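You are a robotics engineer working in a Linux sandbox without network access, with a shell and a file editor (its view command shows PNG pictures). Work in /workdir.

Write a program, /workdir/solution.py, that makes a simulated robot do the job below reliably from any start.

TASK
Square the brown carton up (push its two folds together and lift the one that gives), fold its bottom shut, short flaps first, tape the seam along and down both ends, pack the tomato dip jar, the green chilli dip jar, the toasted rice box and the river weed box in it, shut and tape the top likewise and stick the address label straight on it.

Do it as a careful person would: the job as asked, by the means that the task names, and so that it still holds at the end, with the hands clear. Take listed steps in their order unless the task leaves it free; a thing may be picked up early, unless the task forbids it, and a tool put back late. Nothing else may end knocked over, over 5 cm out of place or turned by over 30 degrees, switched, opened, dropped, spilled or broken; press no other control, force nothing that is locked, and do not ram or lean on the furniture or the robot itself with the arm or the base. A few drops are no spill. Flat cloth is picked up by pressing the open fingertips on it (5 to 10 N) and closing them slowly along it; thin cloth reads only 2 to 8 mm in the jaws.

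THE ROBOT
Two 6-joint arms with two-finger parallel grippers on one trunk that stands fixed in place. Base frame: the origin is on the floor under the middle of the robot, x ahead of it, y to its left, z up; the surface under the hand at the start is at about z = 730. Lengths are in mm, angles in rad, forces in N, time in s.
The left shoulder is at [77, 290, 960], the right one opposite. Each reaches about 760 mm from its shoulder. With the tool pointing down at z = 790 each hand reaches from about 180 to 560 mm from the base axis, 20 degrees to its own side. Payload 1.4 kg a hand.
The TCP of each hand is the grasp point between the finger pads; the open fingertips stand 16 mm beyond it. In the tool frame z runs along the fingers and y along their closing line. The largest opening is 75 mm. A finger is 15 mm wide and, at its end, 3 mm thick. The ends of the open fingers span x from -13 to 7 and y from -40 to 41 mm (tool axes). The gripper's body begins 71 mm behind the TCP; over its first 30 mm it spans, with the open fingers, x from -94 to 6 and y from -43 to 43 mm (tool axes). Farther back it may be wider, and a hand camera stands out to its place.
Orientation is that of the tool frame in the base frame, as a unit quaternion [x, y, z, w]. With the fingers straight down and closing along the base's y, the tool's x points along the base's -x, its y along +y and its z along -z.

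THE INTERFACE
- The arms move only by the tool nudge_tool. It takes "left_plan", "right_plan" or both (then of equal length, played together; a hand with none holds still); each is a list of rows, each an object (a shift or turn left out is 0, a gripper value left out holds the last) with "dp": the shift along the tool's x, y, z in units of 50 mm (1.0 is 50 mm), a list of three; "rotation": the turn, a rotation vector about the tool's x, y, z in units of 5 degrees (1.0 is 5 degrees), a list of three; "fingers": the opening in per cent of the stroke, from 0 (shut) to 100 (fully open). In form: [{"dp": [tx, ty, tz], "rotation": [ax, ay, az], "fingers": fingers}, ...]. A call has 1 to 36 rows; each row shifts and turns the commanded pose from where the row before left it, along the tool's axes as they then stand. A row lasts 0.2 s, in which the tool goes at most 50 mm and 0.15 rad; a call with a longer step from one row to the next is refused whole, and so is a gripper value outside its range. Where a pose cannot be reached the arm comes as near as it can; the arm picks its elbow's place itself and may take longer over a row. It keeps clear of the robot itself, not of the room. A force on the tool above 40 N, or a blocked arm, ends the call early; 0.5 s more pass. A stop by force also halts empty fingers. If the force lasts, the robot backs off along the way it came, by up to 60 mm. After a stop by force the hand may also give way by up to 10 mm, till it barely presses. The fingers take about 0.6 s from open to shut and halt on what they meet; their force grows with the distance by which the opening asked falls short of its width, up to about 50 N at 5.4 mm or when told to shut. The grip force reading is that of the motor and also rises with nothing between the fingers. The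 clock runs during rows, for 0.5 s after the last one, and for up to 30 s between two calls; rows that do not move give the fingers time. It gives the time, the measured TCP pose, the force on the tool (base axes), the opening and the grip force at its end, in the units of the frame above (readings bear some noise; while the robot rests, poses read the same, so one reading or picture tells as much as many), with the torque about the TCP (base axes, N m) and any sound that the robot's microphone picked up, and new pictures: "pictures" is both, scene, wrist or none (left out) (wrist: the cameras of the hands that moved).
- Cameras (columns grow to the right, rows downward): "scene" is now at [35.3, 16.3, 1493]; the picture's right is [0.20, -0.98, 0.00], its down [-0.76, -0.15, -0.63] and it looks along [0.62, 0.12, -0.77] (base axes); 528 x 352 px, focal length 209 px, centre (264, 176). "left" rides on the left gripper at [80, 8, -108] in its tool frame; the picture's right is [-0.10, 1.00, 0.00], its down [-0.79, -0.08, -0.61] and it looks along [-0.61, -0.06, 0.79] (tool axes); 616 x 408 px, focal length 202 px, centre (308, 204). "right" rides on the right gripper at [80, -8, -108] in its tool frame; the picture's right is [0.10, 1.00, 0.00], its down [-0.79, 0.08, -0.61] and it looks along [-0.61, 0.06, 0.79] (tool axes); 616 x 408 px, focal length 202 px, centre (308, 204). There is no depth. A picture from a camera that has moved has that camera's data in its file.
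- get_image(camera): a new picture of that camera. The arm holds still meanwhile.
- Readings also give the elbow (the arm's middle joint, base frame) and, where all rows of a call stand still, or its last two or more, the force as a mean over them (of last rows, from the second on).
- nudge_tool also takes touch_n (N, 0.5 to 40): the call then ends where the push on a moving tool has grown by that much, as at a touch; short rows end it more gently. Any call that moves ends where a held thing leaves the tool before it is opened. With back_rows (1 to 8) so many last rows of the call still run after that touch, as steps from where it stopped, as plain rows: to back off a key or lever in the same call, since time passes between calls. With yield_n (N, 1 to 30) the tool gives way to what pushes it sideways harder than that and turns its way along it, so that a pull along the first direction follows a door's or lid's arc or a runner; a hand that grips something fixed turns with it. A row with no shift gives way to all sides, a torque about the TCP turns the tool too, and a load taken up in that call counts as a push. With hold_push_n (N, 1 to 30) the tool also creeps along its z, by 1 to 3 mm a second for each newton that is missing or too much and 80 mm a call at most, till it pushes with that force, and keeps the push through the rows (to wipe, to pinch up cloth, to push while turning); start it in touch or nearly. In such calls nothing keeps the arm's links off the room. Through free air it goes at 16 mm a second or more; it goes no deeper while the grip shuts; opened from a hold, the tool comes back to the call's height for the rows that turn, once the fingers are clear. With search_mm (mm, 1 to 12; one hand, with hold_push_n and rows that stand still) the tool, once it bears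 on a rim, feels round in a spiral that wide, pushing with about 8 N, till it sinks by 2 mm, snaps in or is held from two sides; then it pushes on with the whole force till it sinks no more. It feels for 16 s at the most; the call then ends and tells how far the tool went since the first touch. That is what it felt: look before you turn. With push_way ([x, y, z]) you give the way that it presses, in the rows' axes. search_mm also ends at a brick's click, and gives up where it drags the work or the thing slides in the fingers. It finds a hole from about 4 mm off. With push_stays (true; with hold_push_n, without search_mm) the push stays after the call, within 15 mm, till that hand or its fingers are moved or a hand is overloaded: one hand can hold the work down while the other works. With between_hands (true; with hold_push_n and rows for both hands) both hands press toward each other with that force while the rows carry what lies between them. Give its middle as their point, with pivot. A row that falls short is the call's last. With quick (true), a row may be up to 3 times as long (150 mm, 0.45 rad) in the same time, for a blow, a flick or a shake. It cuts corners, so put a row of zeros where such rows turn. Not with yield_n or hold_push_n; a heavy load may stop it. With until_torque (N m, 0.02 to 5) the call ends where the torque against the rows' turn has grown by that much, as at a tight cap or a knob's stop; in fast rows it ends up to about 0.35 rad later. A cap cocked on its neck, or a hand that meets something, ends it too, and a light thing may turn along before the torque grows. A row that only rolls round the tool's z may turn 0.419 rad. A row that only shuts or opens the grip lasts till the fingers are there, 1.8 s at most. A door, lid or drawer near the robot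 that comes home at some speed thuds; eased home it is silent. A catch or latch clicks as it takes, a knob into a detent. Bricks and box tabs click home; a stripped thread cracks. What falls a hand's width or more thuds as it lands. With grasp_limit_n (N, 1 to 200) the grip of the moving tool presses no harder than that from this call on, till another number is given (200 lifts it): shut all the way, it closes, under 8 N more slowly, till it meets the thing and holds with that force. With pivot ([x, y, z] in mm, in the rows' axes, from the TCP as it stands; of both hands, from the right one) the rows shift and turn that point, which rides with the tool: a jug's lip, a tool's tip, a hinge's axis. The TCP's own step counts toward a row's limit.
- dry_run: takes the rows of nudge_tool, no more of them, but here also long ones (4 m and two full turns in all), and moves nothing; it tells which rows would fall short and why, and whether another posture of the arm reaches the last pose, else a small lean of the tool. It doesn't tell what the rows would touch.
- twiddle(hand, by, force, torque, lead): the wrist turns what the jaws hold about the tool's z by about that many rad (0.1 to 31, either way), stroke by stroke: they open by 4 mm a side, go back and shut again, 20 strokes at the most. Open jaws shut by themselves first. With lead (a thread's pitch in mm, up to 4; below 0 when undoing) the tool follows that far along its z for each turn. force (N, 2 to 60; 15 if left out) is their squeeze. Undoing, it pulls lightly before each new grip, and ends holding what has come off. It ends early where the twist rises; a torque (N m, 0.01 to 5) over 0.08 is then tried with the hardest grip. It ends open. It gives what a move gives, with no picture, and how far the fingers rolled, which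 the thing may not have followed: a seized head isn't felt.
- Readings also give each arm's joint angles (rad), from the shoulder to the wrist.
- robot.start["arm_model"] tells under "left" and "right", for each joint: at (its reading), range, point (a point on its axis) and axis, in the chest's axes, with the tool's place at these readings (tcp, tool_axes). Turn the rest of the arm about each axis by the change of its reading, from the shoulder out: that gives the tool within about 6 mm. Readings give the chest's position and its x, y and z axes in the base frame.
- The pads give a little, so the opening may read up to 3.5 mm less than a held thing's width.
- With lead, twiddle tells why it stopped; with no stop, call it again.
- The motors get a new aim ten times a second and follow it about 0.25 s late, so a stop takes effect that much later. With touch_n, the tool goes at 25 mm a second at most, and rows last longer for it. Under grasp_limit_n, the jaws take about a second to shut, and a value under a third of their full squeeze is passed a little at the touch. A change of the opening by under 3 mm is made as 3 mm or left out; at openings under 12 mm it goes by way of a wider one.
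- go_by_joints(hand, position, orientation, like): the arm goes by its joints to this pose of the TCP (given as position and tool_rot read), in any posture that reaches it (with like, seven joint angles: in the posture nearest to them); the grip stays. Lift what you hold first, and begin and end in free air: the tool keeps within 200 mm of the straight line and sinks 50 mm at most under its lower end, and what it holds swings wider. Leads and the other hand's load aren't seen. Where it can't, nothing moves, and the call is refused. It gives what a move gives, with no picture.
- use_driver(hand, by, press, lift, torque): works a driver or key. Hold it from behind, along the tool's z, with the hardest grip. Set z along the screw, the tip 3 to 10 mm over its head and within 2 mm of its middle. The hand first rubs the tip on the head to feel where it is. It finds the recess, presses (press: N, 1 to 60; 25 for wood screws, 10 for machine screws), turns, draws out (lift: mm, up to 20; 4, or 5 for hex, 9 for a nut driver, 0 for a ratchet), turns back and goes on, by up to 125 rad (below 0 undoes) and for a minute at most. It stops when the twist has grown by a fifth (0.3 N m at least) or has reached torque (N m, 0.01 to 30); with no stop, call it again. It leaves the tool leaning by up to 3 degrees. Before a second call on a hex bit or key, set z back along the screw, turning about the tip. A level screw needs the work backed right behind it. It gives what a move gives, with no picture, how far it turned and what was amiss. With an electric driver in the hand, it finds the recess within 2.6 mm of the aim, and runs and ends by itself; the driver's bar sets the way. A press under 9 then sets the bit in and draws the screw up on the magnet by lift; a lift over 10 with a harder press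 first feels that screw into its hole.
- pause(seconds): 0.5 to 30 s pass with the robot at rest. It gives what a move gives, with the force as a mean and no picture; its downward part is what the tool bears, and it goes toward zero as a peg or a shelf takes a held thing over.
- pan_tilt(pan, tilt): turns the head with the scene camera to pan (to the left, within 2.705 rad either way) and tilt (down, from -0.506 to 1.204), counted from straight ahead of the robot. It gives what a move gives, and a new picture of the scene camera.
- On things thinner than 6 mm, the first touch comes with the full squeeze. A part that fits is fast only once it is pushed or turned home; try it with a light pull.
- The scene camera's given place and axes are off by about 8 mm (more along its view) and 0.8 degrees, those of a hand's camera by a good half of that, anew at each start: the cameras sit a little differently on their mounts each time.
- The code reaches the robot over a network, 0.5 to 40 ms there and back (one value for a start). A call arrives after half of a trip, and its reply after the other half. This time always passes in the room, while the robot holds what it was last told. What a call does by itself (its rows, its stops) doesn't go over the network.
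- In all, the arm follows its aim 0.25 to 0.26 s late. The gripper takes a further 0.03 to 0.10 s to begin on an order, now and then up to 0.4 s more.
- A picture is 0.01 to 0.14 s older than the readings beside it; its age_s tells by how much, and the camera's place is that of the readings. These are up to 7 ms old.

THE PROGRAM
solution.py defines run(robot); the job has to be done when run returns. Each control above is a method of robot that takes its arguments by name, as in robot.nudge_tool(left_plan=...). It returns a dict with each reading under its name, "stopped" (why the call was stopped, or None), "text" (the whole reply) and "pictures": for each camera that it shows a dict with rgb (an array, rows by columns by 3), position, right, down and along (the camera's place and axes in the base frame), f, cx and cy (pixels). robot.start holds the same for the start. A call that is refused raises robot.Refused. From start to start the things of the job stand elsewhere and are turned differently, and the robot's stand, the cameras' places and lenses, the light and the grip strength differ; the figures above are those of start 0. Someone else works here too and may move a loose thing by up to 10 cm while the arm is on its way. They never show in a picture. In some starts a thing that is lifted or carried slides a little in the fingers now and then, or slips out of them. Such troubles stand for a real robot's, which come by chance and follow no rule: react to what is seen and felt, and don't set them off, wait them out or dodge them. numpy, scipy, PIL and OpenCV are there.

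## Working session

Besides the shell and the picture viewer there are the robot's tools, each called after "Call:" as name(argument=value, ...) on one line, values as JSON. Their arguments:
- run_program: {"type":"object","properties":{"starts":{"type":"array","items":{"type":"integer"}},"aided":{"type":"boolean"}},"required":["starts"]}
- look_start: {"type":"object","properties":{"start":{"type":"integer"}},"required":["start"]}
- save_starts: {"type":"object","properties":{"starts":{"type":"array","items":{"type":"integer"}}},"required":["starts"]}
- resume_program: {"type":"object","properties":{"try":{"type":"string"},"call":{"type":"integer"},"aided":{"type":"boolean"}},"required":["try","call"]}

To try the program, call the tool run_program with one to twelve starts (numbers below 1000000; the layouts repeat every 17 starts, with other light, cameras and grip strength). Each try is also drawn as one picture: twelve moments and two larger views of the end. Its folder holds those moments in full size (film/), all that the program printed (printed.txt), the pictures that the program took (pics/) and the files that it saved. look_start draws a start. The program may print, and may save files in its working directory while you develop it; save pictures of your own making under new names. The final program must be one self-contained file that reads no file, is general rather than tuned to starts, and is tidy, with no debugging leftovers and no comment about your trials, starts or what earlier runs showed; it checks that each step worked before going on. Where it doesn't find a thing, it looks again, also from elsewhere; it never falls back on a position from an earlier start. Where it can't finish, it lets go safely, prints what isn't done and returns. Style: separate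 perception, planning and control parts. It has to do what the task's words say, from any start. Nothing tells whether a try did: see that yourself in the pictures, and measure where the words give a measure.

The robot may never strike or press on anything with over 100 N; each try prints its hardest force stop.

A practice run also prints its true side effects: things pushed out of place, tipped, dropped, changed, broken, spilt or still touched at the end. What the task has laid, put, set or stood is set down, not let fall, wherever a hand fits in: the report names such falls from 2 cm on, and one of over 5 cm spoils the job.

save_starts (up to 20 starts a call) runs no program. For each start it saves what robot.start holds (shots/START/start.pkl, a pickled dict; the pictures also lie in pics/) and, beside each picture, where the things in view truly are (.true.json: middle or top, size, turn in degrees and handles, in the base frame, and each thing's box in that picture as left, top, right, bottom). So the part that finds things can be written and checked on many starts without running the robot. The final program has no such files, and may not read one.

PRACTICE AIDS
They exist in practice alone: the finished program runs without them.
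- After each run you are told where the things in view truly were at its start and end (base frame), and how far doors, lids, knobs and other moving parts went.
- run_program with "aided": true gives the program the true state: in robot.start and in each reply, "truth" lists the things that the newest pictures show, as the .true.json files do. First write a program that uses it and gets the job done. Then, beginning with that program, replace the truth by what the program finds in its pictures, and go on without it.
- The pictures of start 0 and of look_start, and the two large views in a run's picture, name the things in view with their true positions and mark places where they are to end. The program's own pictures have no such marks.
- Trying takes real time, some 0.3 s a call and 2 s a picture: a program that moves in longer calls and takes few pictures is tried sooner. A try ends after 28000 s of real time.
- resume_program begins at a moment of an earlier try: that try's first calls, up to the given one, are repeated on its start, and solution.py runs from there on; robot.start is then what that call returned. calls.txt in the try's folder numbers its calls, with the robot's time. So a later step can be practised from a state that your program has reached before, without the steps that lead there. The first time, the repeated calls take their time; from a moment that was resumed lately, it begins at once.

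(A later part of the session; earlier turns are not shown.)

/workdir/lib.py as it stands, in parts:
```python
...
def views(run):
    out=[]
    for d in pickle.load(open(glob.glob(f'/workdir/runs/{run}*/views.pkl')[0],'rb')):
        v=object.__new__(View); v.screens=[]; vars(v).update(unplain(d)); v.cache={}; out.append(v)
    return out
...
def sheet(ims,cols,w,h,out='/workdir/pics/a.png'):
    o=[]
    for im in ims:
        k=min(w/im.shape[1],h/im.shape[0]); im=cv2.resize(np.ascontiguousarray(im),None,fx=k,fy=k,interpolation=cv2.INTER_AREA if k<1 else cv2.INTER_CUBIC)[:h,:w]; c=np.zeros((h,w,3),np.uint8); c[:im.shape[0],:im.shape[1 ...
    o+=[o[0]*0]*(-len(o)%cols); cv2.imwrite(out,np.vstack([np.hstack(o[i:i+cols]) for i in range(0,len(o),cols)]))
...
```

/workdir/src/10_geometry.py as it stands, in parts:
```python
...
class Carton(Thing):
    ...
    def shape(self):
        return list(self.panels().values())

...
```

View /workdir/runs/109_start5/film.png

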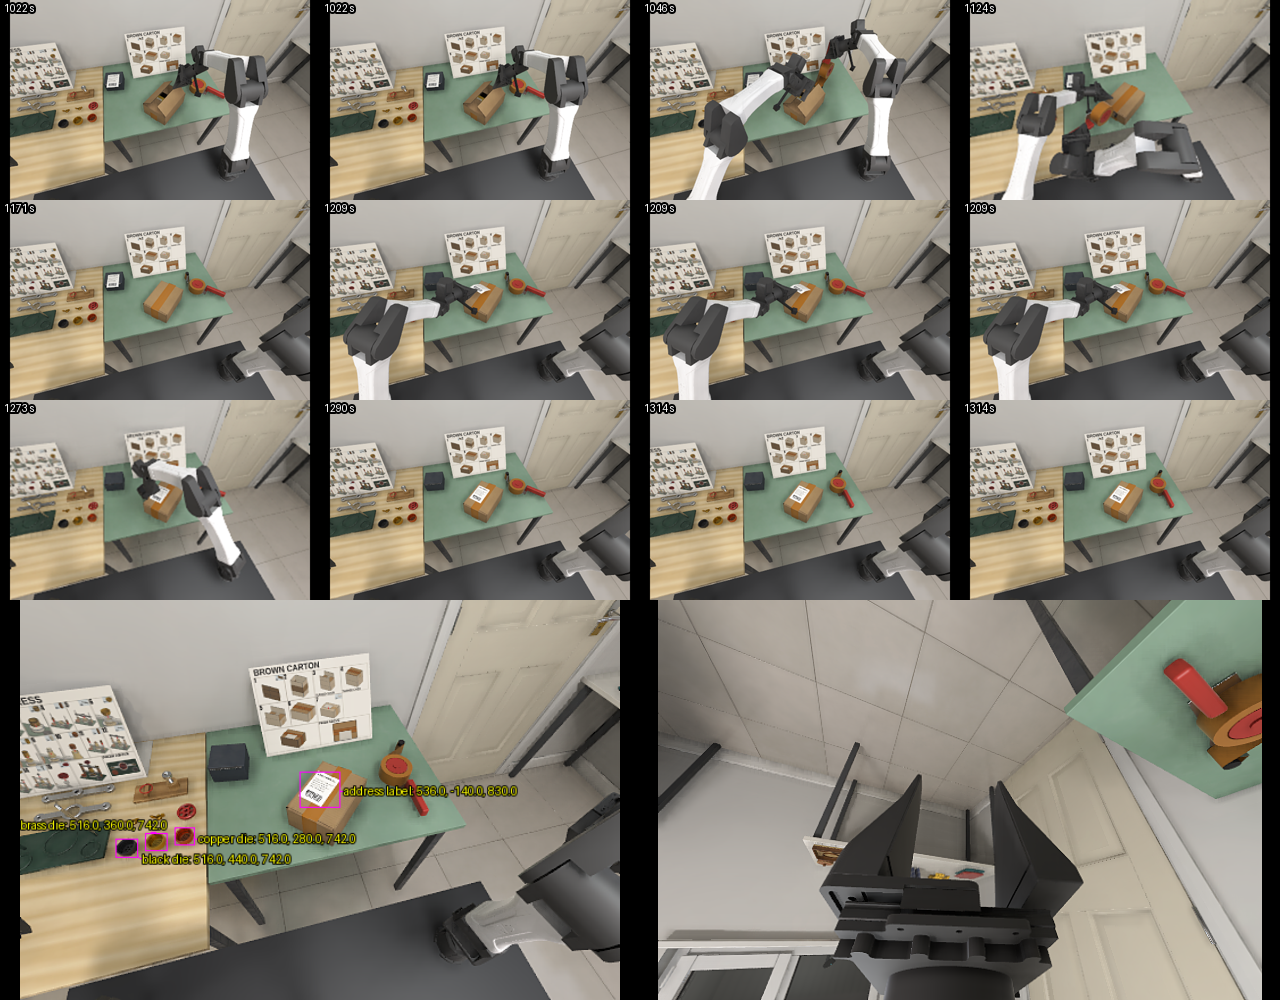

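```bash
cd /workdir
cat src/39_label.py src/65_label.py; grep -n "class Label" -A32 src/10_geometry.py; python3 -c "
from lib import *
V=views('109'); print([(v.n,v.name if hasattr(v,'name') else v.camera) for v in V][-14:])
ims=[v.rgb[...,::-1] if v.rgb.shape[1]>600 else v.rgb[90:230,200:350,::-1] for v in V if 986<v.n<1071]
ims.append(cv2.imread(sorted(glob.glob('runs/109_start5/film/*'))[-1]))
sheet(ims[:6],3,420,300)"; ls runs/109_start5/film
```

```text
class LabellingPlanner(PackingPlanner):
    """Plans how the left hand lays the label on the far long flap, and how the right one presses it on."""
    DABS = ((0, 42), (-24, 42), (24, 42), (0, -14), (0, -42), (-24, -42), (24, -42))

    def label_place(self):
        """The label's pose on the carton, with its gripped end to the left."""
        return self.world["carton"].seam("top") * Pose((0, -28, 0), rz(90))

    @staticmethod
    def laying(place, grip, slope, height=0):
        """The tool's pose, sloping down by an angle, that brings the label's gripped end over its place."""
        turn = rx(-slope - np.degrees(np.arcsin(grip.R[..., 2, 2])))
        return place * Pose(Label.GRIPPED + height * Z, turn) * Pose(-Label.GRIPPED) * grip

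    def label_grip(self):
        """The left hand's hold on the label's free end, and the slope with which it lays the label."""
        label, carton = self.world["address label"], self.world["carton"]
        pitch, roll, slope = grid((65, 70, 75, 80), (-90, 90), (18, 22, 26, 30))
        grips = tip_pose(Label.GRIPPED, down(90, pitch, roll))
        taking, laying = label.pose * grips, self.laying(self.label_place(), grips, slope, 9)
        demands = [Demand(self.space(self.left, 30, touch=[label.feeder()], skip=[label.name], other=None),
                          [taking.backed(50).moved(60 * Z), taking.backed(50), taking], 8, 0.2),
                   Demand(self.space(self.left, 12, touch=[carton], other=None), [laying.moved(90 * Z), laying, laying.backed(50)], 5, 0.2)]
        row = choose("take the label", demands, (80 - pitch) / 100 + np.abs(slope - 22) / 60)
        return Hold(self.left, grips[row], 30, 50), slope[row]

    def dab(self, place, points):
        """A right fingertip that presses on some points of the label, given as frames."""
        space = self.space(self.right, 0, touch=[self.world["carton"]], skip=["address label"])
        frames = [place * Pose((*point, 0)) for point in points]
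        return best_of([option[::-1] for option in self.press(self.right, np.zeros(3), frames, space)], "press the label on")[0], frames

    # ---------------------------------------------------------------- the label

    def stick_label(self):
        """Lay the label on the carton, pin it there while the fingers leave it, and press all of it on."""
        arm, (label, hold, slope) = self.left, self.take_label()
        self.go(arm, self.plan.laying(self.plan.label_place(), hold.pose, slope, 90))
        self.rig.settle(arm)
        if not self.eyes.check_grip(arm) and self.eyes.find(label):
            self.release(hold)
            raise Trouble("the label stayed on its feeder")
        self.locate(self.carton, arm)
        place = self.plan.label_place()
        for height in (70, 35, 9):
            self.move(arm, self.plan.laying(place, hold.pose, slope, height), speed=50)
            self.rig.settle(arm, within=1.5, tries=1)
        arm.held = None
        touch, (pin,) = self.plan.dab(place, [(0, 15)])
        self.press_on(touch, pin)
        self.rig.grip(arm, 12)
        arm.holds = None
        self.move(arm, [arm.goal.moved(-50 * place.R[:, 1]), arm.goal.moved(50 * Z - 70 * place.R[:, 1])], speed=35)
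        self.world.put(label.at(place))
        self.lift_off(self.right, touch)
        self.park(arm)

    def take_label(self):
        def plan(label):
            hold, _ = chosen = self.plan.label_grip()
            return chosen, lambda label: {arm: Go(hold.hover(label.pose).moved(60 * Z), hold.opening)}

        arm = self.left
        label, (hold, slope) = self.approach("address label", plan)
        grip, back = label.pose * hold.pose, -label.pose.R[:, 1]
        self.world.put(label.feeder())
        self.move(arm, hold.hover(label.pose), speed=80)
        self.rig.settle(arm)
        self.grasp(label, hold)
        self.move(arm, [grip.moved(25 * back + 10 * Z), grip.moved(60 * back + 60 * Z)], speed=50)
        arm.take(label.drooping(arm.pose), hold)
        del self.world.things[label.name]
        return label, hold, slope

    def press_on(self, touch, frame):
        arm = self.right
        self.go(arm, touch.pose(frame, 25 * Z), 0)
        self.rig.settle(arm, within=2, tries=1)
        self.move(arm, touch.pose(frame), speed=60)
        self.bear({arm: Go(push=-6 * Z, at=touch.tip)})

    def smooth_label(self):
        """Press the label on all over, and see that it lies straight and within the carton's top."""
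        touch, frames = self.plan.dab(self.world["address label"].pose, self.plan.DABS)
        for frame in frames:
            self.press_on(touch, frame)
            self.lift_off(self.right, touch)
        self.park(self.right)
        seam = self.locate(self.carton).seam("top")
        fit = self.eyes.fit([self.rig.look("scene")], self.world["address label"])
        if not fit:
            raise Trouble("the label was not seen on the carton")
        corners = seam.local(fit.thing.bodies()[0])
        if abs(fit.thing.pose.R[:, 0] @ seam.R[:, 0]) > sin(6) or (np.abs(corners[:, :2]) > Carton.HALF[::2] + 3).any():
            raise Trouble("the label does not lie straight on the carton")
453:class Label(Thing):
454-    """The address label. Its y runs along it, away from the end that overhangs the feeder."""
455-    WIDTH, LENGTH, FEEDER_TOP = 76.0, 114.0, 75.0
456-    GIRTH, GRIPPED, DROOP = 0.0, vec(0, -41, 0), 15.0
457-    SLIP = vec(6, 2, 6, *np.radians([6, 5, 2]))
458-
459-    def __init__(self):
460-        super().__init__("address label", [Solid(Pose(), (self.WIDTH + 1, self.LENGTH + 1, 0.2))], ["white"])
461-        self.pose = on_table(0, 0, 0, self.FEEDER_TOP)
462-
463-    def drooping(self, tool):
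464-        """The label as it hangs from the fingers of a tool that has pulled it off the feeder."""
465-        tilt = np.degrees(np.arcsin(-tool.R[2, 2])) + self.DROOP
466-        return self.at(Pose(tool(FINGERTIP), rz(heading(self.pose.R[:, 0])) @ rx(-tilt)) * Pose(-self.GRIPPED))
467-
468-    def feeder(self):
469-        return Thing("label feeder", [block((-60, 60), (-34, 84), (-self.FEEDER_TOP, 0))]).at(self.pose)
470-
471-
472-class Gun(Thing):
473-    """The tape gun. Its frame is under its middle as it lies, x toward its head."""
474-    ROLLER, ROLLER_RADIUS = vec(141, -50, 29), 12.0
475-    GIRTH, WEIGHT, BALANCE = 22.0, 4.3, vec(30, -5, 25)
476-    ROLL, HANDLE = vec(38, 10, 29), vec(-86.5, -17, 29)
477-
478-    def __init__(self):
479-        shape = [Solid(Pose(self.ROLL), (105, 105, 56), True), Solid(Pose(self.HANDLE), (134, 22, 36)),
480-                 Solid(Pose(self.ROLLER), (24, 24, 56), True), Solid(Pose((118, -26, 29), rz(-55)), (50, 20, 56)),
481-                 Solid(Pose((0, -3, 3)), (70, 50, 6))]
482-        marks = [Solid(Pose(self.ROLL + (0, 0, 25)), (73, 73, 1), True), Solid(Pose(self.HANDLE), (127.5, 17.5, 29.5))]
483-        super().__init__("tape gun", shape, ["red"], marks, turns=range(0, 360, 8))
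484-
485-
[(961, 'scene'), (963, 'right'), (966, 'left'), (969, 'left'), (987, 'left'), (988, 'scene'), (989, 'scene'), (990, 'left'), (991, 'scene'), (1069, 'scene'), (1070, 'scene'), (1073, 'right'), (1091, 'right'), (1094, 'scene')]
00_1022s.png
01_1022s.png
02_1046s.png
03_1124s.png
04_1171s.png
05_1209s.png
06_1209s.png
07_1209s.png
08_1273s.png
09_1290s.png
10_1314s.png
11_1314s.png
```

View /workdir/pics/a.png

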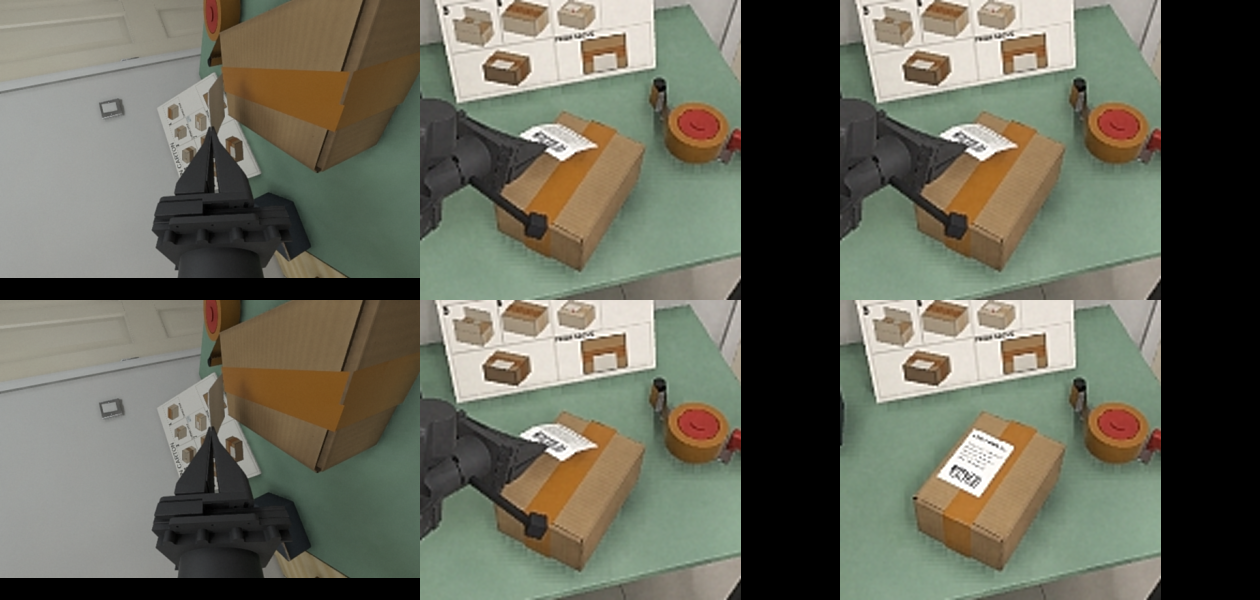

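```bash
cd /workdir && cat src/60_job.py; sed -n 1,88p src/62_closing.py; cat src/64_packing.py src/38_packing.py
```

```text
# ======================================================================
# The job
# ======================================================================

class Job(Hands):
    """The steps of the job. Each can be begun anew after trouble."""

    def __init__(self, rig):
        super().__init__(rig)
        self.place = self.gun_home = None

    @property
    def carton(self):
        return self.world["carton"]

    def survey(self):
        """Find everything, and calibrate the arms and the cameras on it."""
        self.world.put(Thing("surroundings", [block((100, 900), (-900, 900), (0, 90)),
                                              block((690, 900), (-900, 900), (0, 400))]))
        self.park(self.left, self.right)
        first, views = self.eyes.find_table(), []
        if "carton" not in self.world.things:
            self.seek(Carton())
        for arm in (self.right, self.left):
            postures = self.plan.lookouts(arm, Planner.flat_frame(self.carton.pose).p, 11, (250, 400), 50)
            while postures:
                q = postures.pop(int(np.argmin([np.abs(q - arm.q_goal).max() for q in postures])))
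                try:
                    self.go(arm, q, 0)
                except Trouble:
                    continue
                views.append(self.rig.look(arm.name))
            self.park(arm)
        if not self.eyes.calibrate(first, views):
            raise Trouble("the cameras could not be calibrated")
        view = self.rig.look("scene")
        for kind in (Gun(), Label(), *GOODS):
            if kind.name not in self.world.things:
                self.seek(kind)
            elif not self.eyes.fit([view], self.world[kind.name], leeway(2, 2), 8):
                self.locate(self.world[kind.name])
        self.place = self.plan.work_place()

    def seek(self, kind):
        """Look all over the table, with both hands' cameras, for a thing that has not been seen yet."""
        for arm, side in ((self.left, 1), (self.right, -1)):
            for q in self.plan.lookouts(arm, self.world.table.pose((-100, 200 * side, 0)), 3, (280, 420), 50):
                self.go(arm, q)
                if self.eyes.discover(self.rig.look(arm.name), kind):
                    return self.park(arm)
            self.park(arm)
        raise Trouble(f"the {kind.name} was not found")

    # ---------------------------------------------------------------- making room

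    def clear(self, rooms, better_not=()):
        """Take the goods out of some rooms, if possible to places that are outside further ones too."""
        def away(good):
            return self.plan.move_away(good, rooms, better_not)

        for _ in range(10):
            inside = [good for good in self.world.goods() if good.gap(rooms) < 0]
            if not inside:
                return
            movable = next((good for good in inside if away(good)), None)
            if movable:
                self.carry(movable.name, away)
            else:
                self.get_at(inside[0], rooms)
        raise Trouble("the table could not be cleared")

    def get_at(self, good, rooms):
        """Make it easier to take a good: take away a neighbour that is in the way, or pull it nearer."""
        around = [*rooms, Solid(good.pose, (190, 190, 400), True)]
        for other in sorted(self.world.goods(), key=lambda other: norm(other.pose.p - good.pose.p))[1:]:
            if other.gap(around[-1:]) < 0 and self.plan.move_away(other, around):
                return self.carry(other.name, lambda other: self.plan.move_away(other, around))
        if isinstance(good, Jar):
            raise Trouble(f"no way was found to move the {good.name}")

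        def plan(packet):
            arm, touch, _ = chosen = self.plan.pull(packet)
            return chosen, lambda packet: {arm: Go(touch.pose(packet.pose, 30 * Z), 0)}
        packet, (arm, touch, goal) = self.approach(good.name, plan)
        self.drag(packet.pose, goal, {arm: touch}, 3.5)
        self.locate(packet.at(goal), arm)

    def carry(self, name, choice):
        """Put a good elsewhere on the table. The choice takes the good, and gives a hold and a goal."""
        def plan(good):
            chosen = choice(good)
            if not chosen:
                raise Trouble(f"no way was found to move the {name}")
            hold = chosen[0]
            return chosen, lambda good: {hold.arm: Go(hold.hover(good.pose), hold.opening)}
        good, (hold, goal) = self.approach(name, plan)
        self.pick(good, hold)
        self.locate(self.set_down(hold.arm, goal), hold.arm)

    def make_room(self):
        """Drag the flat carton to where both hands can square it, with the goods out of their way."""
        def here():
            return Planner.flat_frame(self.carton.pose)

        def squaring_room(frame):
            return [solid.placed(frame) for solid in self.plan.squaring_room()]

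        work_room = [*self.plan.work_room(self.place), Planner.FAR_ROOM]
        self.locate(self.carton)
        for _ in range(3):
            if self.plan.fold_pitches(here()):
                far = any(good.gap([Planner.FAR_ROOM]) < 0 for good in self.world.goods())
                return far and self.clear([Planner.FAR_ROOM, *squaring_room(here())], work_room)
            goal, haste = self.plan.squaring_place()
            self.clear(Planner.swept_room(here(), goal, haste) + squaring_room(goal), work_room)
            for _ in range(6):
                if self.plan.fold_pitches(here()) or np.all(np.less(here().gap(goal), (4, 0.03))):
                    break
                self.drag_carton(goal, haste)
        raise Trouble("the flat carton could not be brought to a place where it can be squared")

    def drag_carton(self, goal, haste):
        def plan(carton):
            start = Planner.flat_frame(carton.pose)
            length, angle = start.gap(goal)
            end = slide(start, goal, np.minimum(1, min(0.65 / (angle + 1e-3), 1 / haste if length > 40 else 1)), haste)
            touches = self.plan.carton_drag(start, end)
            return (touches, end), lambda carton: {
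                arm: Go(touch.pose(Planner.flat_frame(carton.pose), 30 * Z), 0) for arm, touch in touches.items()}
        carton, (touches, end) = self.approach("carton", plan)
        self.drag(Planner.flat_frame(carton.pose), end, touches, 4.0)
        self.locate(carton.at(end * Planner.flat_frame(carton.pose).inverse() * carton.pose), self.left, self.right)

    # ---------------------------------------------------------------- squaring and standing

    def square(self, attempt=0):
        """Push the folds together, lift the right one, and overbend the walls so that they rest square."""
        arms, heights = (self.left, self.right), (None, (9.0, 7.0, 11.0)[attempt % 3])

        def legs(frame, pitches, places, pushes=(None, None)):
            ways = {}
            for arm, side, pitch, place, height, push in zip(arms, (-1, 1), pitches, places, heights, pushes):
                ways[arm] = Planner.fold_tool(frame, side, pitch, *place, height)
                ways[arm].push = None if push is None else frame.R @ push
            return ways

        def plan(carton):
            pitches = self.plan.fold_pitches(Planner.flat_frame(carton.pose))
            if not pitches:
                raise Trouble("the carton lies where it cannot be squared")
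            return pitches, lambda carton: legs(Planner.flat_frame(carton.pose), pitches, ((-192, 18), (192, 24)))

        def tips():
            return np.array([frame.local(arm.pose(leg.at))[::2] for arm, leg in legs(frame, pitches, ((0, 0), (0, 0))).items()])

        def push(rise, force):
            """Have the right fold where it is when its wall has risen by that angle."""
            place = fold + 150 * vec(cos(rise) - 1, sin(rise) - sin(Carton.FLAT))
            way = unit(vec(foot[0] - place[0], 0, (foot[1] - place[1]) * np.interp(rise, (50, 80), (1, 0))))
            self.bear(legs(frame, pitches, (foot, place), (-force * way[0] * X - Z, force * way)), speed=80)

        carton, pitches = self.approach("carton", plan)
        frame = Planner.flat_frame(carton.pose)
        self.move_all(legs(frame, pitches, ((-192, -1), (192, 5)), (-1.5 * Z, -1.5 * Z)), speed=30)
        self.move_all(legs(frame, pitches, zip((-179, 179), tips()[:, 1]), (1.5 * (X - Z), -1.5 * (X + Z))), speed=30)
        foot, fold = tips()
        for rise, force in ((2.1, 3.5), (8, 10), (9, 18 + 3 * min(attempt, 2)), (14, 13), (22, 9), (30, 7), (40, 6)):
            push(rise, force)
        if fold[0] - foot[0] - norm(np.subtract(*tips())) < 8:
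            for rise, force in ((30, 4), (15, 3), (3, 1)):
                push(rise, force)
            raise Trouble("the fold did not give")
        for rise, force in ((55, 5), (70, 4), (85, 3), (100, 2.5)):
            push(rise, force)
        for height in (135, 115):
            self.move_all(legs(frame, pitches, (foot, (fold[0] - 165, height)), (-0.5 * Z, -3 * Z)), speed=40)
        self.move(self.left, [legs(frame, pitches, [place], [0 * Z])[self.left] for place in Planner.FOLD_WAYS[-1][-2:]])
        for height in (80, 55, 40):
            self.move(self.right, Planner.fold_tool(frame, 1, pitches[1], fold[0] - 165, height).to, speed=60)
        self.world.put(carton.folded(shear=135))
        self.park(self.left)
        self.move(self.right, Go(Planner.fold_tool(frame, 1, pitches[1], fold[0] - 150, 195).to, push=0 * Z), speed=45)
        self.world.put(carton.folded(shear=87))
        self.park(self.right)
        if abs(self.locate(self.carton, self.left, spread=Carton.LOOSE).shear - 88) > 12:
            raise Trouble("the carton did not stay square")

    def upend(self, end):
        """Take the lying carton by its upper long flap and stand it with that end up."""
        def entry(carton, wall, hold, bend):
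            return Pose((carton.flap(wall, end) * hold.pose).p, (carton.flap(wall, end, bend) * hold.pose).R)

        def plan(carton):
            wall, hold, bend, _ = chosen = self.plan.upend(end, self.place)
            return chosen, lambda carton: {hold.arm: Go(entry(carton, wall, hold, bend).backed(hold.way_in), hold.opening)}

        carton, (wall, hold, bend, goal) = self.approach("carton", plan, spread=Carton.LOOSE)
        arm = hold.arm
        self.move(arm, entry(carton, wall, hold, bend), speed=80)
        self.move(arm, Go((carton.flap(wall, end, bend) * hold.pose).moved(8 * Z), 30), speed=60)
        self.grip_card(hold)
        self.move(arm, [carton.at(Planner.upending(carton, goal, part)).flap(wall, end, bend * max(0, 1 - 3 * part))
                        * hold.pose for part in np.linspace(0, 1, 7)[1:]])
        self.stand(carton.at(goal).folded({(wall, end): 0}), wall, end, hold)

    def tip_over(self):
        """Lay the upturned carton on its far wall, between a fingertip of each hand."""
        def legs(frame, gap=0, force=0, lift=0):
            ways = {arm: -np.sign(touch.point[0]) * frame.R[:, 0] for arm, touch in touches.items()}
            return {arm: Go(touch.pose(frame, -gap * ways[arm]), 0, force * ways[arm] + lift * Z, touch.tip)
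                    for arm, touch in touches.items()}

        def plan(carton):
            touches.update(self.plan.pinch())
            return None, lambda carton: legs(carton.pose, 30)

        touches, force = {}, Planner.PINCH
        carton, _ = self.approach("carton", plan, spread=Carton.LOOSE)
        frames = self.plan.tipping(carton)
        self.move_all(legs(carton.pose), speed=50)
        self.bear(legs(carton.pose, 0, force))
        for i in range(1, len(frames.p)):
            self.move_all(legs(frames[i], 0, force, Carton.WEIGHT / 2 * (1 < i < 5)), speed=40, rest=4 * (i == 3))
        self.bear(legs(frames[-1]))
        self.move_all(legs(frames[-1], 35), speed=80)
        self.locate(self.world.put(carton.at(frames[-1].moved(3 * Z))), spread=Carton.LOOSE)

    def stand(self, carton, wall, end, hold):
        """Lower the carton, held by a flap, to where it is to stand, and let it go."""
        self.world.put(carton)
        self.move(hold.arm, carton.flap(wall, end) * hold.pose, speed=50)
        self.rig.settle(hold.arm, within=2.5, tries=2)
        self.release(Hold(hold.arm, hold.pose, 30, 60))
        self.locate(carton, hold.arm, spread=Carton.LOOSE)

    def bring_to_place(self, end):
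        """Carry the standing carton by a flap to the work place, unless it is there."""
        goal = self.carton.standing(self.place, end)

        def plan(carton):
            wall, hold = chosen = self.plan.shift(end, goal)
            return chosen, lambda carton: {hold.arm: Go(hold.hover(carton.flap(wall, end)), hold.opening)}

        self.clear([*self.plan.work_room(self.place), Planner.FAR_ROOM])
        for _ in range(3):
            length, angle = self.carton.pose.gap(goal)
            if length < 14 and angle < 0.1:
                return
            carton, (wall, hold) = self.approach("carton", plan, spread=Carton.LOOSE)
            self.move(hold.arm, carton.flap(wall, end) * hold.pose, speed=80)
            self.grip_card(hold)
            self.move(hold.arm, [(carton.at(carton.pose.towards(goal, part)).flap(wall, end) * hold.pose).moved(22 * Z)
                                 for part in np.linspace(0, 1, 4)], speed=100)
            self.stand(carton.at(goal), wall, end, hold)
        raise Trouble("the carton could not be brought to the work place")

    # ---------------------------------------------------------------- folding an end shut

    def fold_flaps(self, end):
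        """Fold the short flaps in, then crease the long ones over them.

        The right flap is bent so far that it stays down. The left one is held down till a long flap covers it."""
        (near, far), plan = Carton.long_walls(end), self.plan
        self.crease_flap("left", end)
        self.crease_flap("right", end)
        hold = self.take_flap(far, end)
        self.leave_flap(self.push_flap("right", end, plan.OVERBENT, (52, 44)))
        fold = self.push_flap("left", end, plan.HELD_DOWN, (-30, -38))
        self.turn_flap(hold, far, end, plan.TUCKED)
        self.leave_flap(fold, 85)
        self.park(self.right)
        self.turn_flap(hold, far, end, plan.TURNED)
        self.let_flap_go(hold, far, end)
        self.crease_flap(far, end)
        self.crease_flap(near, end)

    def crease_flap(self, wall, end):
        """Take a flap down by its edge. A push from straight above neither slides the carton nor shears it."""
        key, arm = (wall, end), self.right

        def plan(carton):
            touch = self.plan.crease(*key)
            return touch, lambda carton: {arm: Go(touch.pose(carton.flap(*key), 15 * Z), 0)}

        def along_arc(angles, weight):
            return [Go(touch.pose(carton.flap(*key, angle)), push=-weight(angle) * Z, at=touch.tip) for angle in angles]

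        for least in (44, 34, 34, 34):
            if self.carton.flaps[key] > least:
                return
            carton, touch = self.approach("carton", plan, spread=Carton.LOOSE)
            start, rest = carton.flaps[key], Carton.rest_after(self.plan.CREASED)
            weight = lambda angle: np.interp(angle - start, (0, 30), (1 if start < 10 else 0.35, 1)) * carton.wall(wall)[1] / 26
            self.move(arm, [touch.pose(carton.flap(*key)), *along_arc([start], weight)], speed=50)
            self.move(arm, along_arc(np.linspace(start, self.plan.CREASED, 10)[1:], weight), speed=14)
            back = along_arc(np.linspace(self.plan.CREASED, rest, 5)[1:], lambda angle: (angle - rest) / 14)
            self.move(arm, [*back, touch.pose(carton.flap(*key, rest), 30 * Z)], speed=70)
            self.locate(self.world.put(carton.folded({key: rest})), arm, spread=Carton.LOOSE)
        raise Trouble(f"the {wall} flap could not be creased")

    def push_flap(self, wall, end, target, alongs):
        """Push a creased flap further with the right hand, while the left one holds the carton and bears that push."""
        key, arm, holder = (wall, end), self.right, self.left

        def plan(carton):
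            fold = self.plan.fold(*key, target, alongs)
            return fold, lambda carton: {arm: Go(fold.pose(carton, carton.flaps[key], 15), 0)}

        start, fold = self.approach("carton", plan, spread=Carton.LOOSE)
        angle, held, extra = start.flaps[key], holder.pose.p, 0.0
        self.move(arm, fold.pose(start, angle), speed=60)
        for _ in range(20):
            goal = min(angle + (13 if angle < 100 else 10), target + 5)
            pose, way = fold.pose(self.carton, goal), start.flap(*key, (angle + 2 * goal) / 3).R[:, 2]
            push = way * np.clip(Carton.bending_force(goal, start.flaps[key]) + extra, 0, 12)
            self.bear({arm: Go(pose, push=push),
                       holder: Go(push=-push * (1, 1, 0) - 3.5 * Z, at=holder.goal.local(pose.p) / 2)}, speed=25)
            carton = start.at(start.pose.moved((holder.pose.p - held) * (1, 1, 0)))
            angle = carton.pushed_to(*key, arm.pose)
            self.world.put(carton.folded({key: angle}))
            extra += 0.3 * np.radians(goal - angle) * 60 / arm.lead_of(way, FINGERTIP)
            if angle > target - 1.5:
                return fold
        raise Trouble(f"the {wall} flap did not go down")

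    def leave_flap(self, fold, rest=None):
        """Let a pushed flap come back to where it rests, and lift the fingers off it."""
        key, carton = (fold.wall, fold.end), self.carton
        rest = rest or Carton.rest_after(carton.flaps[key])
        way = [Go(fold.pose(carton, angle), push=0 * Z) for angle in np.linspace(carton.flaps[key], rest, 4)]
        self.move_all({self.right: way + [fold.pose(carton, rest, 40)], self.left: Go(push=-3.5 * Z, at=0 * Z)}, speed=80)
        self.world.put(carton.folded({key: rest}))

    def take_flap(self, wall, end):
        def plan(carton):
            hold = self.plan.flap_turn(wall, end)
            return hold, lambda carton: {self.left: Go(hold.hover(carton.flap(wall, end)), hold.opening)}

        carton, hold = self.approach("carton", plan, spread=Carton.LOOSE)
        self.move(self.left, carton.flap(wall, end) * hold.pose, speed=80)
        self.grip_card(hold)
        return hold


    # ---------------------------------------------------------------- packing

    def pack(self, name):
        """Put a good into the carton, by way of a place nearer to the right hand if it cannot take it where it is."""
        def plan(good):
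            chosen = self.plan.packing(good)
            if not chosen:
                raise Trouble(f"no way was found to take the {name}")
            return chosen, lambda good: {arm: Go(chosen[0].hover(good.pose), chosen[0].opening)}

        arm = self.right
        self.bring_near(name)
        good, (hold, goal) = self.approach(name, plan)
        self.pick(good, hold)
        self.go(arm, self.plan.way_in(good, goal)[0] * arm.holds[1].pose)
        self.rig.settle(arm)
        self.eyes.check_grip(arm)
        self.locate(self.carton, arm, spread=Carton.LOOSE)
        way = [pose * arm.holds[1].pose for pose in self.plan.way_in(good, goal)]
        self.move(arm, way[0])
        for pose in way[1:-1]:
            self.rig.settle(arm, within=1.5, tries=2)
            self.move(arm, pose, speed=70)
        self.move(arm, way[-1].moved(4 * Z), speed=30)
        arm.load, arm.trim = (0.0, np.zeros(3)), np.zeros(6)
        self.move(arm, Go())
        self.rig.grip(arm, good.GIRTH + 10)
        arm.holds = arm.held = None
        self.move(arm, [way[-1].moved(30 * Z), *way[2::-1]], speed=110)
        self.world.packed.append(good.at(Pose(goal.p * (1, 1, 0), rz(heading(goal.R[:, 0])))))

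    def bring_near(self, name):
        for _ in range(5):
            good = self.locate(self.world[name])
            if self.plan.packing(good):
                return
            if self.plan.staging(good):
                self.carry(name, self.plan.staging)
            else:
                self.get_at(good, self.plan.work_room(self.place))
        raise Trouble(f"the {name} could not be brought near")


class PackingPlanner(TapingPlanner):
    """Plans how the right hand puts the goods into the carton. They keep to the left, out of the right flap's sweep.

    A slot is a place on the carton's floor, and the place over which the good is lowered."""
    SLOTS = {"tomato dip jar": ((-77, 46), (-67, 40)), "green chilli dip jar": ((-77, -28), (-67, -24)),
             "toasted rice box": ((-4, 43), (1, 38)), "river weed box": ((-7, -14), (1, -14))}
    DESCENT = ((195, 20), (140, 12), (95, 4), (50, 0), (8, 0))

    def way_in(self, good, goal):
        """A good's poses from over the carton down to its goal, which is in the frame of the carton's floor.

        High up, the hand cannot point straight down, so the good leans toward the robot at first."""
        floor, aside = self.world["carton"].floor(), np.diff(self.SLOTS[good.name], axis=0)[0]
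        return [floor * Pose(goal.p + (*aside, height), rx(lean) @ goal.R) for height, lean in self.DESCENT] + [floor * goal]

    def packing_grips(self, good):
        """The grip that fits best into the carton, in each of a good's like turns, and the good's goal with each.

        The hand tilts to lift its camera over the left flap, and leans away from the long wall. The flaps give a little."""
        carton, (x, y), (half_width, _, half_height) = self.world["carton"], self.SLOTS[good.name][0], good.shape[0].half
        jar = isinstance(good, Jar)
        tilt, along, lean, yaw = grid((3, 6, 9, 12, 15), (0,) if jar else range(-16, 5, 4), range(-8, 13, 4),
                                      range(-30, 31, 10) if jar else (0,))
        grips = Pose(np.column_stack([0 * along, along, 0 * along + 2 * half_height - 1]), down(90, -tilt))
        goals = Pose(np.column_stack([0 * lean + x, 0 * lean + y, half_width * np.abs(sin(lean))]), rx(np.sign(y) * lean) @ rz(yaw - 90))
        giving = carton.folded({(wall, "top"): -9 for wall in Carton.HINGE})
        space = self.space(self.right, 45, skip=[carton.name, good.name], other=None)
        space.solids += [panel.placed(carton.pose) for (_, end), panel in giving.panels().items() if end != "bottom"]
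        space.solids += [solid.placed(carton.floor()) for packed in self.world.packed for solid in packed.solids()]
        way = [pose * grips for pose in self.way_in(good, goals)]
        wrist = Space(self.right.model, 45, [], carton.solids(), free_balls=len(hand_balls(0)))
        demands = [Demand(space, way[:-1], 16, 0.15), Demand(space, way[-1:], 3, 0.15), Demand(wrist, way[-1:], 28, 0.15)]
        row = choose(f"pack the {good.name}", demands, np.abs(lean) / 100 - along / 300 + tilt / 200)
        turns = Pose(R=rz(np.arange(0, 360, 20 if jar else 180)))
        return turns * grips[row], goals[row] * turns.inverse()

    def packing(self, good):
        """The hold and the goal for a good, or None if it cannot be taken in that way where it is."""
        grips, goals = self.packing_grips(good)
        options = [(score, Hold(self.right, grips[row], opening, 70), goals[row]) for opening, penalty in self.openings(good)
                   for row, score in ranked([self.pick_demand(good, self.right, good.pose * grips, opening)], penalty)
                   if score > 0.15]
        return best_of(options, "take a good") if options else None

    def staging(self, good):
        """A hold on a good, and a pose on the table from which the right hand can pack it. None if there is none."""
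        grips, _ = self.packing_grips(good)
        spots, costs = self.free_spots(good, (), ())
        near = norm((spots.p - self.right.model.chain.base)[:, :2]) < 510
        poses = spots[near][:, None] * grips
        demand = self.pick_demand(good, self.right, Pose(poses.p.reshape(-1, 3), poses.R.reshape(-1, 3, 3)), self.openings(good)[1][0])
        merit = demand.merits().reshape(-1, len(grips.p)).max(1)
        return self.carry(good, spots[near], np.where(merit > 0.5, costs[near] - 1.5 * merit, np.inf))
```

```bash
cd /workdir && sed -n 504,603p src/10_geometry.py; sed -n '/^class World/,$p' src/25_finding.py; sed -n '/^def search/,/^class World/p' src/25_finding.py; cat src/36_closing.py; cat mk.sh cnt.sh; grep -n "def \|stub\|lambda" fake.py | cut -c1-170
```

```text
        return other

    def changed(self, change):
        """After the pose, a change may go on with the shear and the eight flaps."""
        other = super().changed(change)
        if len(change) == 6:
            return other
        return other.folded({key: angle + step for (key, angle), step in zip(self.flaps.items(), change[7:])
                             if key[1] not in self.taped}, self.shear + change[6] * (not self.taped))

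    def sealed(self, end):
        other = self.folded({(wall, end): 90 for wall in self.HINGE}, 90)
        other.taped = (*self.taped, end)
        return other

    def corners(self):
        """The four upright creases: front left, front right, back right, back left."""
        a, b = vec(-self.LENGTH / 2, 0, -self.WIDTH / 2), vec(self.LENGTH / 2, 0, -self.WIDTH / 2)
        side = self.WIDTH * vec(cos(self.shear), 0, sin(self.shear))
        return [a, b, b + side, a + side]

    def wall(self, name):
        """A wall's frame in the carton's: x along it, y up it, z inward. Also its length."""
        corners, i = self.corners(), list(self.HINGE).index(name)
        a, b = corners[i], corners[(i + 1) % 4]
        R = ry(-(0, self.shear, 180, self.shear + 180)[i])
        return Pose((a + b) / 2 - R[:, 2] * self.CARD / 2, R), norm(b - a)

    def hinge(self, name, end, angle=None):
        sign = self.ENDS[end]
        angle = self.flaps[name, end] if angle is None else angle
        return Pose((0, sign * self.HINGE[name], 0), np.diag([sign, sign, 1.0]) @ rx(angle))

    def flap(self, name, end, angle=None):
        """A flap's frame in the room: at its hinge, y out along it, z to its inner face."""
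        return self.pose * self.wall(name)[0] * self.hinge(name, end, angle)

    def panels(self):
        """The twelve boards as solids in the carton's frame."""
        panels = {}
        for name, hinge in self.HINGE.items():
            frame, length = self.wall(name)
            panels[name, "wall"] = Solid(frame, (length, 2 * hinge, self.CARD))
            for end in self.ENDS:
                panels[name, end] = Solid(frame * self.hinge(name, end) * Pose((0, self.FLAP / 2, 0)),
                                          (length - 2 * self.CARD, self.FLAP, self.CARD))
        return panels

    LOOSE = np.concatenate([[10, 10, 2], np.radians([1.5, 1.5, 6]), [6], [6] * 8])

    def standing(self, place, end):
        """Its pose on a place with that end up: the bottom while all is open, or the top once the bottom is shut."""
        height = self.HINGE["front"] + self.FLAP + 0.5 if end == "bottom" else self.HALF[1]
        return place * Pose(height * Z, rx(90 * self.ENDS[end]))

    def seam(self, end):
        """The frame on the middle of the shut upper end: x runs along the seam to the left, z up."""
        return Pose(self.pose((0, self.ENDS[end] * self.HALF[1], 0)), axes(Z, -self.pose.R[:, 0]))

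    def floor(self):
        """The frame on the middle of the upright carton's floor: x runs along it to the right, z up."""
        return on_table(*self.pose.p[:2], heading(self.pose.R[:, 0]), 2 * self.CARD)

    @staticmethod
    def long_walls(end):
        """The near and the far wall of the carton at the work place, with that end up."""
        return ("front", "back")[::-Carton.ENDS[end]]

    @staticmethod
    def rest_after(angle):
        """The angle that a flap springs back to after it was bent."""
        return 0.6 * np.sign(angle) * max(0, abs(angle) - 10)

    @staticmethod
    def bending_force(angle, rest):
        """The force near a short flap's edge that bends it from its rest to an angle."""
        return 0.4 + 0.1 * min(angle - rest, 0.4 * angle + 6, 47)

    def pushed_to(self, name, end, tool):
        """The angle to which the shut fingers at a pose have pushed a flap."""
        _, out, inward = self.flap(name, end, 0).local(tool(FINGER)).T
        reach = np.hypot(out, inward)
        angles = np.degrees(np.arctan2(inward, out) + self.CARD / 2 / reach)
        return wrap(angles[reach <= max(self.FLAP, reach.min() + 1)] - 90).max() + 90

    def gripped_at(self, name, end, tool):
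        """The angle of a flap that lies between the pads of a tool."""
        _, out, inward = self.flap(name, end, 0).R.T @ tool.R[:, 1]
        return (np.degrees(np.arctan2(-out, inward)) + 60) % 180 - 60

    def outline(self):
        """Points round the flat carton, in its frame."""
        x, y = grid(np.linspace(-105, 255, 9), np.linspace(-123, 123, 7))
        return np.column_stack([x, y, 0 * x + 6 - self.HALF[2]])[(np.abs(x - 75) > 179) | (np.abs(y) > 122)]

    @property
    def shape(self):
        return list(self.panels().values())

    marks = shape
class World:
    """What is known of the room: the table, the things by their names, and the goods on the carton's floor."""
    TOP = Thing("table", [block((100, 1600), (-1200, 1200), (-200, 0))])

    def __init__(self):
        self.table, self.things, self.packed = None, {"table": self.TOP}, []

    def __getitem__(self, name):
        return self.things[name]

    def put(self, thing):
        self.things[thing.name] = thing
        return thing

    def set_table(self, table):
        self.table = table
        self.put(Thing("surroundings", table.solids()).at(Pose()))

    def solids(self, *without):
        return [solid for name, thing in self.things.items() if name not in without for solid in thing.solids()]

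    def goods(self):
        """The goods that are still on the table."""
        return [self.things[good.name] for good in GOODS if good.name in self.things]
def search(view, thing, allowed, turns=None):
    """Seek a thing anywhere on the table, resting as it did. Returns the best fit, or None."""
    bodies = thing.bodies()
    anchor = (np.vstack(bodies) if isinstance(thing, Carton) else bodies[0]).mean(0)
    area = cv2.contourArea(cv2.convexHull(np.float32(np.vstack(bodies)[:, :2])))
    labels, places, guesses = np.zeros(view.rgb.shape[:2], np.int32), [], []
    for outline in patches(view, thing.paints[0], 1 + int(thing.PRINT * view.f / (view.pose.p[2] - anchor[2] + 60))):
        moments = cv2.moments(outline)
        if moments["m00"] > 10:
            place = view.at_height(vec(moments["m10"], moments["m01"]) / moments["m00"] + 0.5, anchor[2])
            if 0.12 < moments["m00"] * (norm(place - view.pose.p) / view.f) ** 2 / area < 8 and allowed(place):
                places.append(place)
                cv2.fillConvexPoly(labels, outline, len(places))
    sizes = np.bincount(labels.ravel())
    for place in places:
        for turn in thing.turns if turns is None else turns:
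            mask = silhouette(view, [(body - anchor) @ rz(turn).T + place for body in bodies])
            touched = np.unique(labels[mask])
            overlap = (mask & (labels > 0)).sum() / (mask.sum() + sizes[touched[touched > 0]].sum() + 1)
            guesses.append((overlap, thing.pose.turned(rz(turn), anchor).moved(place - anchor)))
    guesses.sort(key=lambda guess: -guess[0])
    fits = [Fit([view], thing.at(pose), leeway(15, 12), 30 if area > 2e4 else 14)
            for overlap, pose in guesses[:4] if overlap > max(0.15, 0.7 * guesses[0][0])]
    fits = [fit for fit in fits if fit.quality > 0.45 and fit.count > 7 and allowed(fit.thing.pose.p)]
    return max(fits, key=lambda fit: fit.quality, default=None)


def right_way_round(view, carton):
    """The flat carton, turned so that the slits between its flaps lie where they are seen."""
    def darkness(guess):
        x, y = np.meshgrid(np.arange(33, 58, 2.0), [-110, -95, -80, -65, 65, 80, 95, 110])
        points = guess.pose(np.stack([x, y, 0 * x + 10 - Carton.HALF[2]], -1))
        level = view.sample(view.colours()[..., 0], view.project(points)[0])
        return np.nanmedian(1 - level.min(1) / level.max(1))
    other = carton.at(carton.pose.turned(rz(180), carton.pose((Carton.WIDTH / 2, 0, 0))))
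    return max((carton, other), key=darkness)


class World:


class Fold:
    """Shut fingertips on the face of a short flap, at some place along its hinge."""
    TIP = FINGER[:4].mean(0)

    def __init__(self, wall, end, along, R):
        self.wall, self.end, self.along, self.R = wall, end, along, R

    def pose(self, carton, angle, gap=0):
        """The tool's pose with the flap at an angle."""
        flap = carton.flap(self.wall, self.end, angle)
        depth = (apply(np.swapaxes(self.R, -1, -2), flap.R[:, 2]) @ (FINGER[:4] - self.TIP).T).max(-1)
        place = np.broadcast_arrays(self.along, np.interp(angle, (90, 135), (55, 64)), -Carton.CARD / 2 - depth - gap)
        return tip_pose(flap(np.stack(place, -1)), self.R, self.TIP)


class ClosingPlanner(Planner):
    """Plans the folding and the taping of the carton's upper end."""
    CREASED, HELD_DOWN, OVERBENT, TUCKED, TURNED = 92.0, 97.0, 146.0, 48.0, 76.0

    def leftward(self, wall, end):
        """The sign of the way to the left along a long flap."""
        carton = self.world["carton"]
        return -np.sign(carton.flap(wall, end).R[:, 0] @ carton.pose.R[:, 0])

    def flap_aims(self, wall, end, alongs):
        """Places along a flap, which count away from the robot or to the right, with tool turns and their costs."""
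        carton = self.world["carton"]
        along, pitch, swing, roll = grid(alongs, range(-6, 43, 6), range(-36, 37, 6), range(-120, 121, 15))
        flap, away = carton.flap(wall, end, 0), carton.flap(Carton.long_walls(end)[0], end, 0).R[:, 2]
        R = down(heading(flap.p - self.right.model.chain.base), pitch) @ rx(swing) @ rz(roll)
        cost = 0.5 * (1 + R[:, 2, 2]) + np.abs(roll) / 900 + np.abs(along - alongs[0]) / 100
        return np.sign(flap.R[:, 0] @ (away + carton.pose.R[:, 0])) * along, R, cost

    def bent_demand(self, wall, end, angle, poses):
        """The right hand's fingers may touch a flap at an angle, and nothing else. Short flaps give way under a long one."""
        covered = {(short, end): 135 for short in ("left", "right") if wall in Carton.long_walls(end)}
        carton = self.world["carton"].folded({(wall, end): angle, **covered})
        panels = {key: panel.placed(carton.pose) for key, panel in carton.panels().items()}
        space = self.space(self.right, 0, skip=[carton.name])
        space.near = [panels.pop((wall, end))]
        space.solids += panels.values()
        return Demand(space, [poses], 10, 0.2)

    def crease(self, wall, end):
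        """The flat end of the right fingertips across the edge of a flap, which they take down by weight alone."""
        carton = self.world["carton"]
        along, R, cost = self.flap_aims(wall, end, (30, 50, 70, 85) if wall in Carton.long_walls(end) else (0,))
        inward = carton.flap(wall, end, 0).R[:, 2]
        cost += 2 * (R[:, :, 1] @ inward) ** 2 + 6 * R[:, 2, 0] ** 2
        touch = Touch(np.column_stack([along, 0 * along + Carton.FLAP, 0 * along - Carton.CARD / 2]), R, Fold.TIP)
        demands = [self.bent_demand(wall, end, angle, touch.pose(carton.flap(wall, end, angle)))
                   for angle in np.linspace(carton.flaps[wall, end], self.CREASED, 4)]
        row = choose(f"crease the {wall} flap", demands, cost)
        return Touch(touch.point[row], R[row], touch.tip)

    def fold(self, wall, end, target, alongs):
        """How the right hand pushes a creased flap further. If it is to hold it, it leaves room for turning the far flap."""
        carton, far = self.world["carton"], Carton.long_walls(end)[1]
        along, R, cost = self.flap_aims(wall, end, alongs)
        folds = Fold(wall, end, along, R)
        demands = [self.bent_demand(wall, end, angle, folds.pose(carton, angle))
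                   for angle in np.linspace(carton.flaps[wall, end], target, 5)]
        for angle in (20, self.TUCKED) * (target == self.HELD_DOWN):
            turned = carton.folded({(far, end): angle})
            space = Space(self.right.model, 0, [turned.panels()[far, end].placed(carton.pose)],
                          other=self.left.balls([turned.flap(far, end) * self.left.holds[1].pose]))
            demands.append(Demand(space, [folds.pose(carton, target)], 10, 0.2))
        row = choose(f"fold the {wall} flap", demands, cost)
        return Fold(wall, end, along[row], R[row])

    def flap_turn(self, wall, end):
        """The left hand's hold on the left end of a long flap, by which it turns the flap down."""
        carton = self.world["carton"].folded({("left", end): 60})
        slant, flip = grid(range(60, 91, 5), (0, 180))
        grips = self.flap_grips(self.leftward(wall, end) * 85, -self.leftward(wall, end) * slant, flip, 60)
        way = [carton.flap(wall, end, angle) * grips for angle in (None, 42, self.TURNED)]
        demands = [Demand(self.space(self.left, 30, put=[carton], other=None), [way[0].backed(55), way[0]], 6, 0.15),
                   Demand(self.space(self.left, 20, skip=[carton.name], other=None), way + [way[1].backed(55)], 10, 0.15)]
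        return Hold(self.left, grips[choose("turn a long flap down", demands, np.abs(slant - 85) / 60)], 30, 55)
cat src/*.py devh.py x.py > solution.py && python fake.py "$@"
for s in $(seq 0 16); do echo -n "$s: d$(grep -c 'plan carton_drag' /tmp/fk/log$s.txt) m$(($(grep -c 'plan move_away .*Hold' /tmp/fk/log$s.txt)/2)) p$(grep -c 'plan pull' /tmp/fk/log$s.txt) s$(grep -c 'plan shift' /tmp/fk/log$s.txt); "; done; echo
1:"""kinematic stand-in with stub eyes: fake.py [starts] [v]; catches errors and unreachable poses before a real run"""
5:def one(S):
9:        def __init__(s):
11:        def rep(s):
18:        def nudge_tool(s,**k):
27:        def go_by_joints(s,hand,position,orientation,like):
29:        def __getattr__(s,n): return lambda **k: s.rep()
30:    def find(self,thing,*a,**k): return self.world.put(thing)
31:    def survey(j):
34:    g['Eyes'].find=find; g['Eyes'].check_grip=lambda *a:True; g['Eyes'].taped_share=lambda *a:1; g['Eyes'].fit=lambda self,v,t,*a:type('F',(),dict(thing=t)); g['Job'].
```

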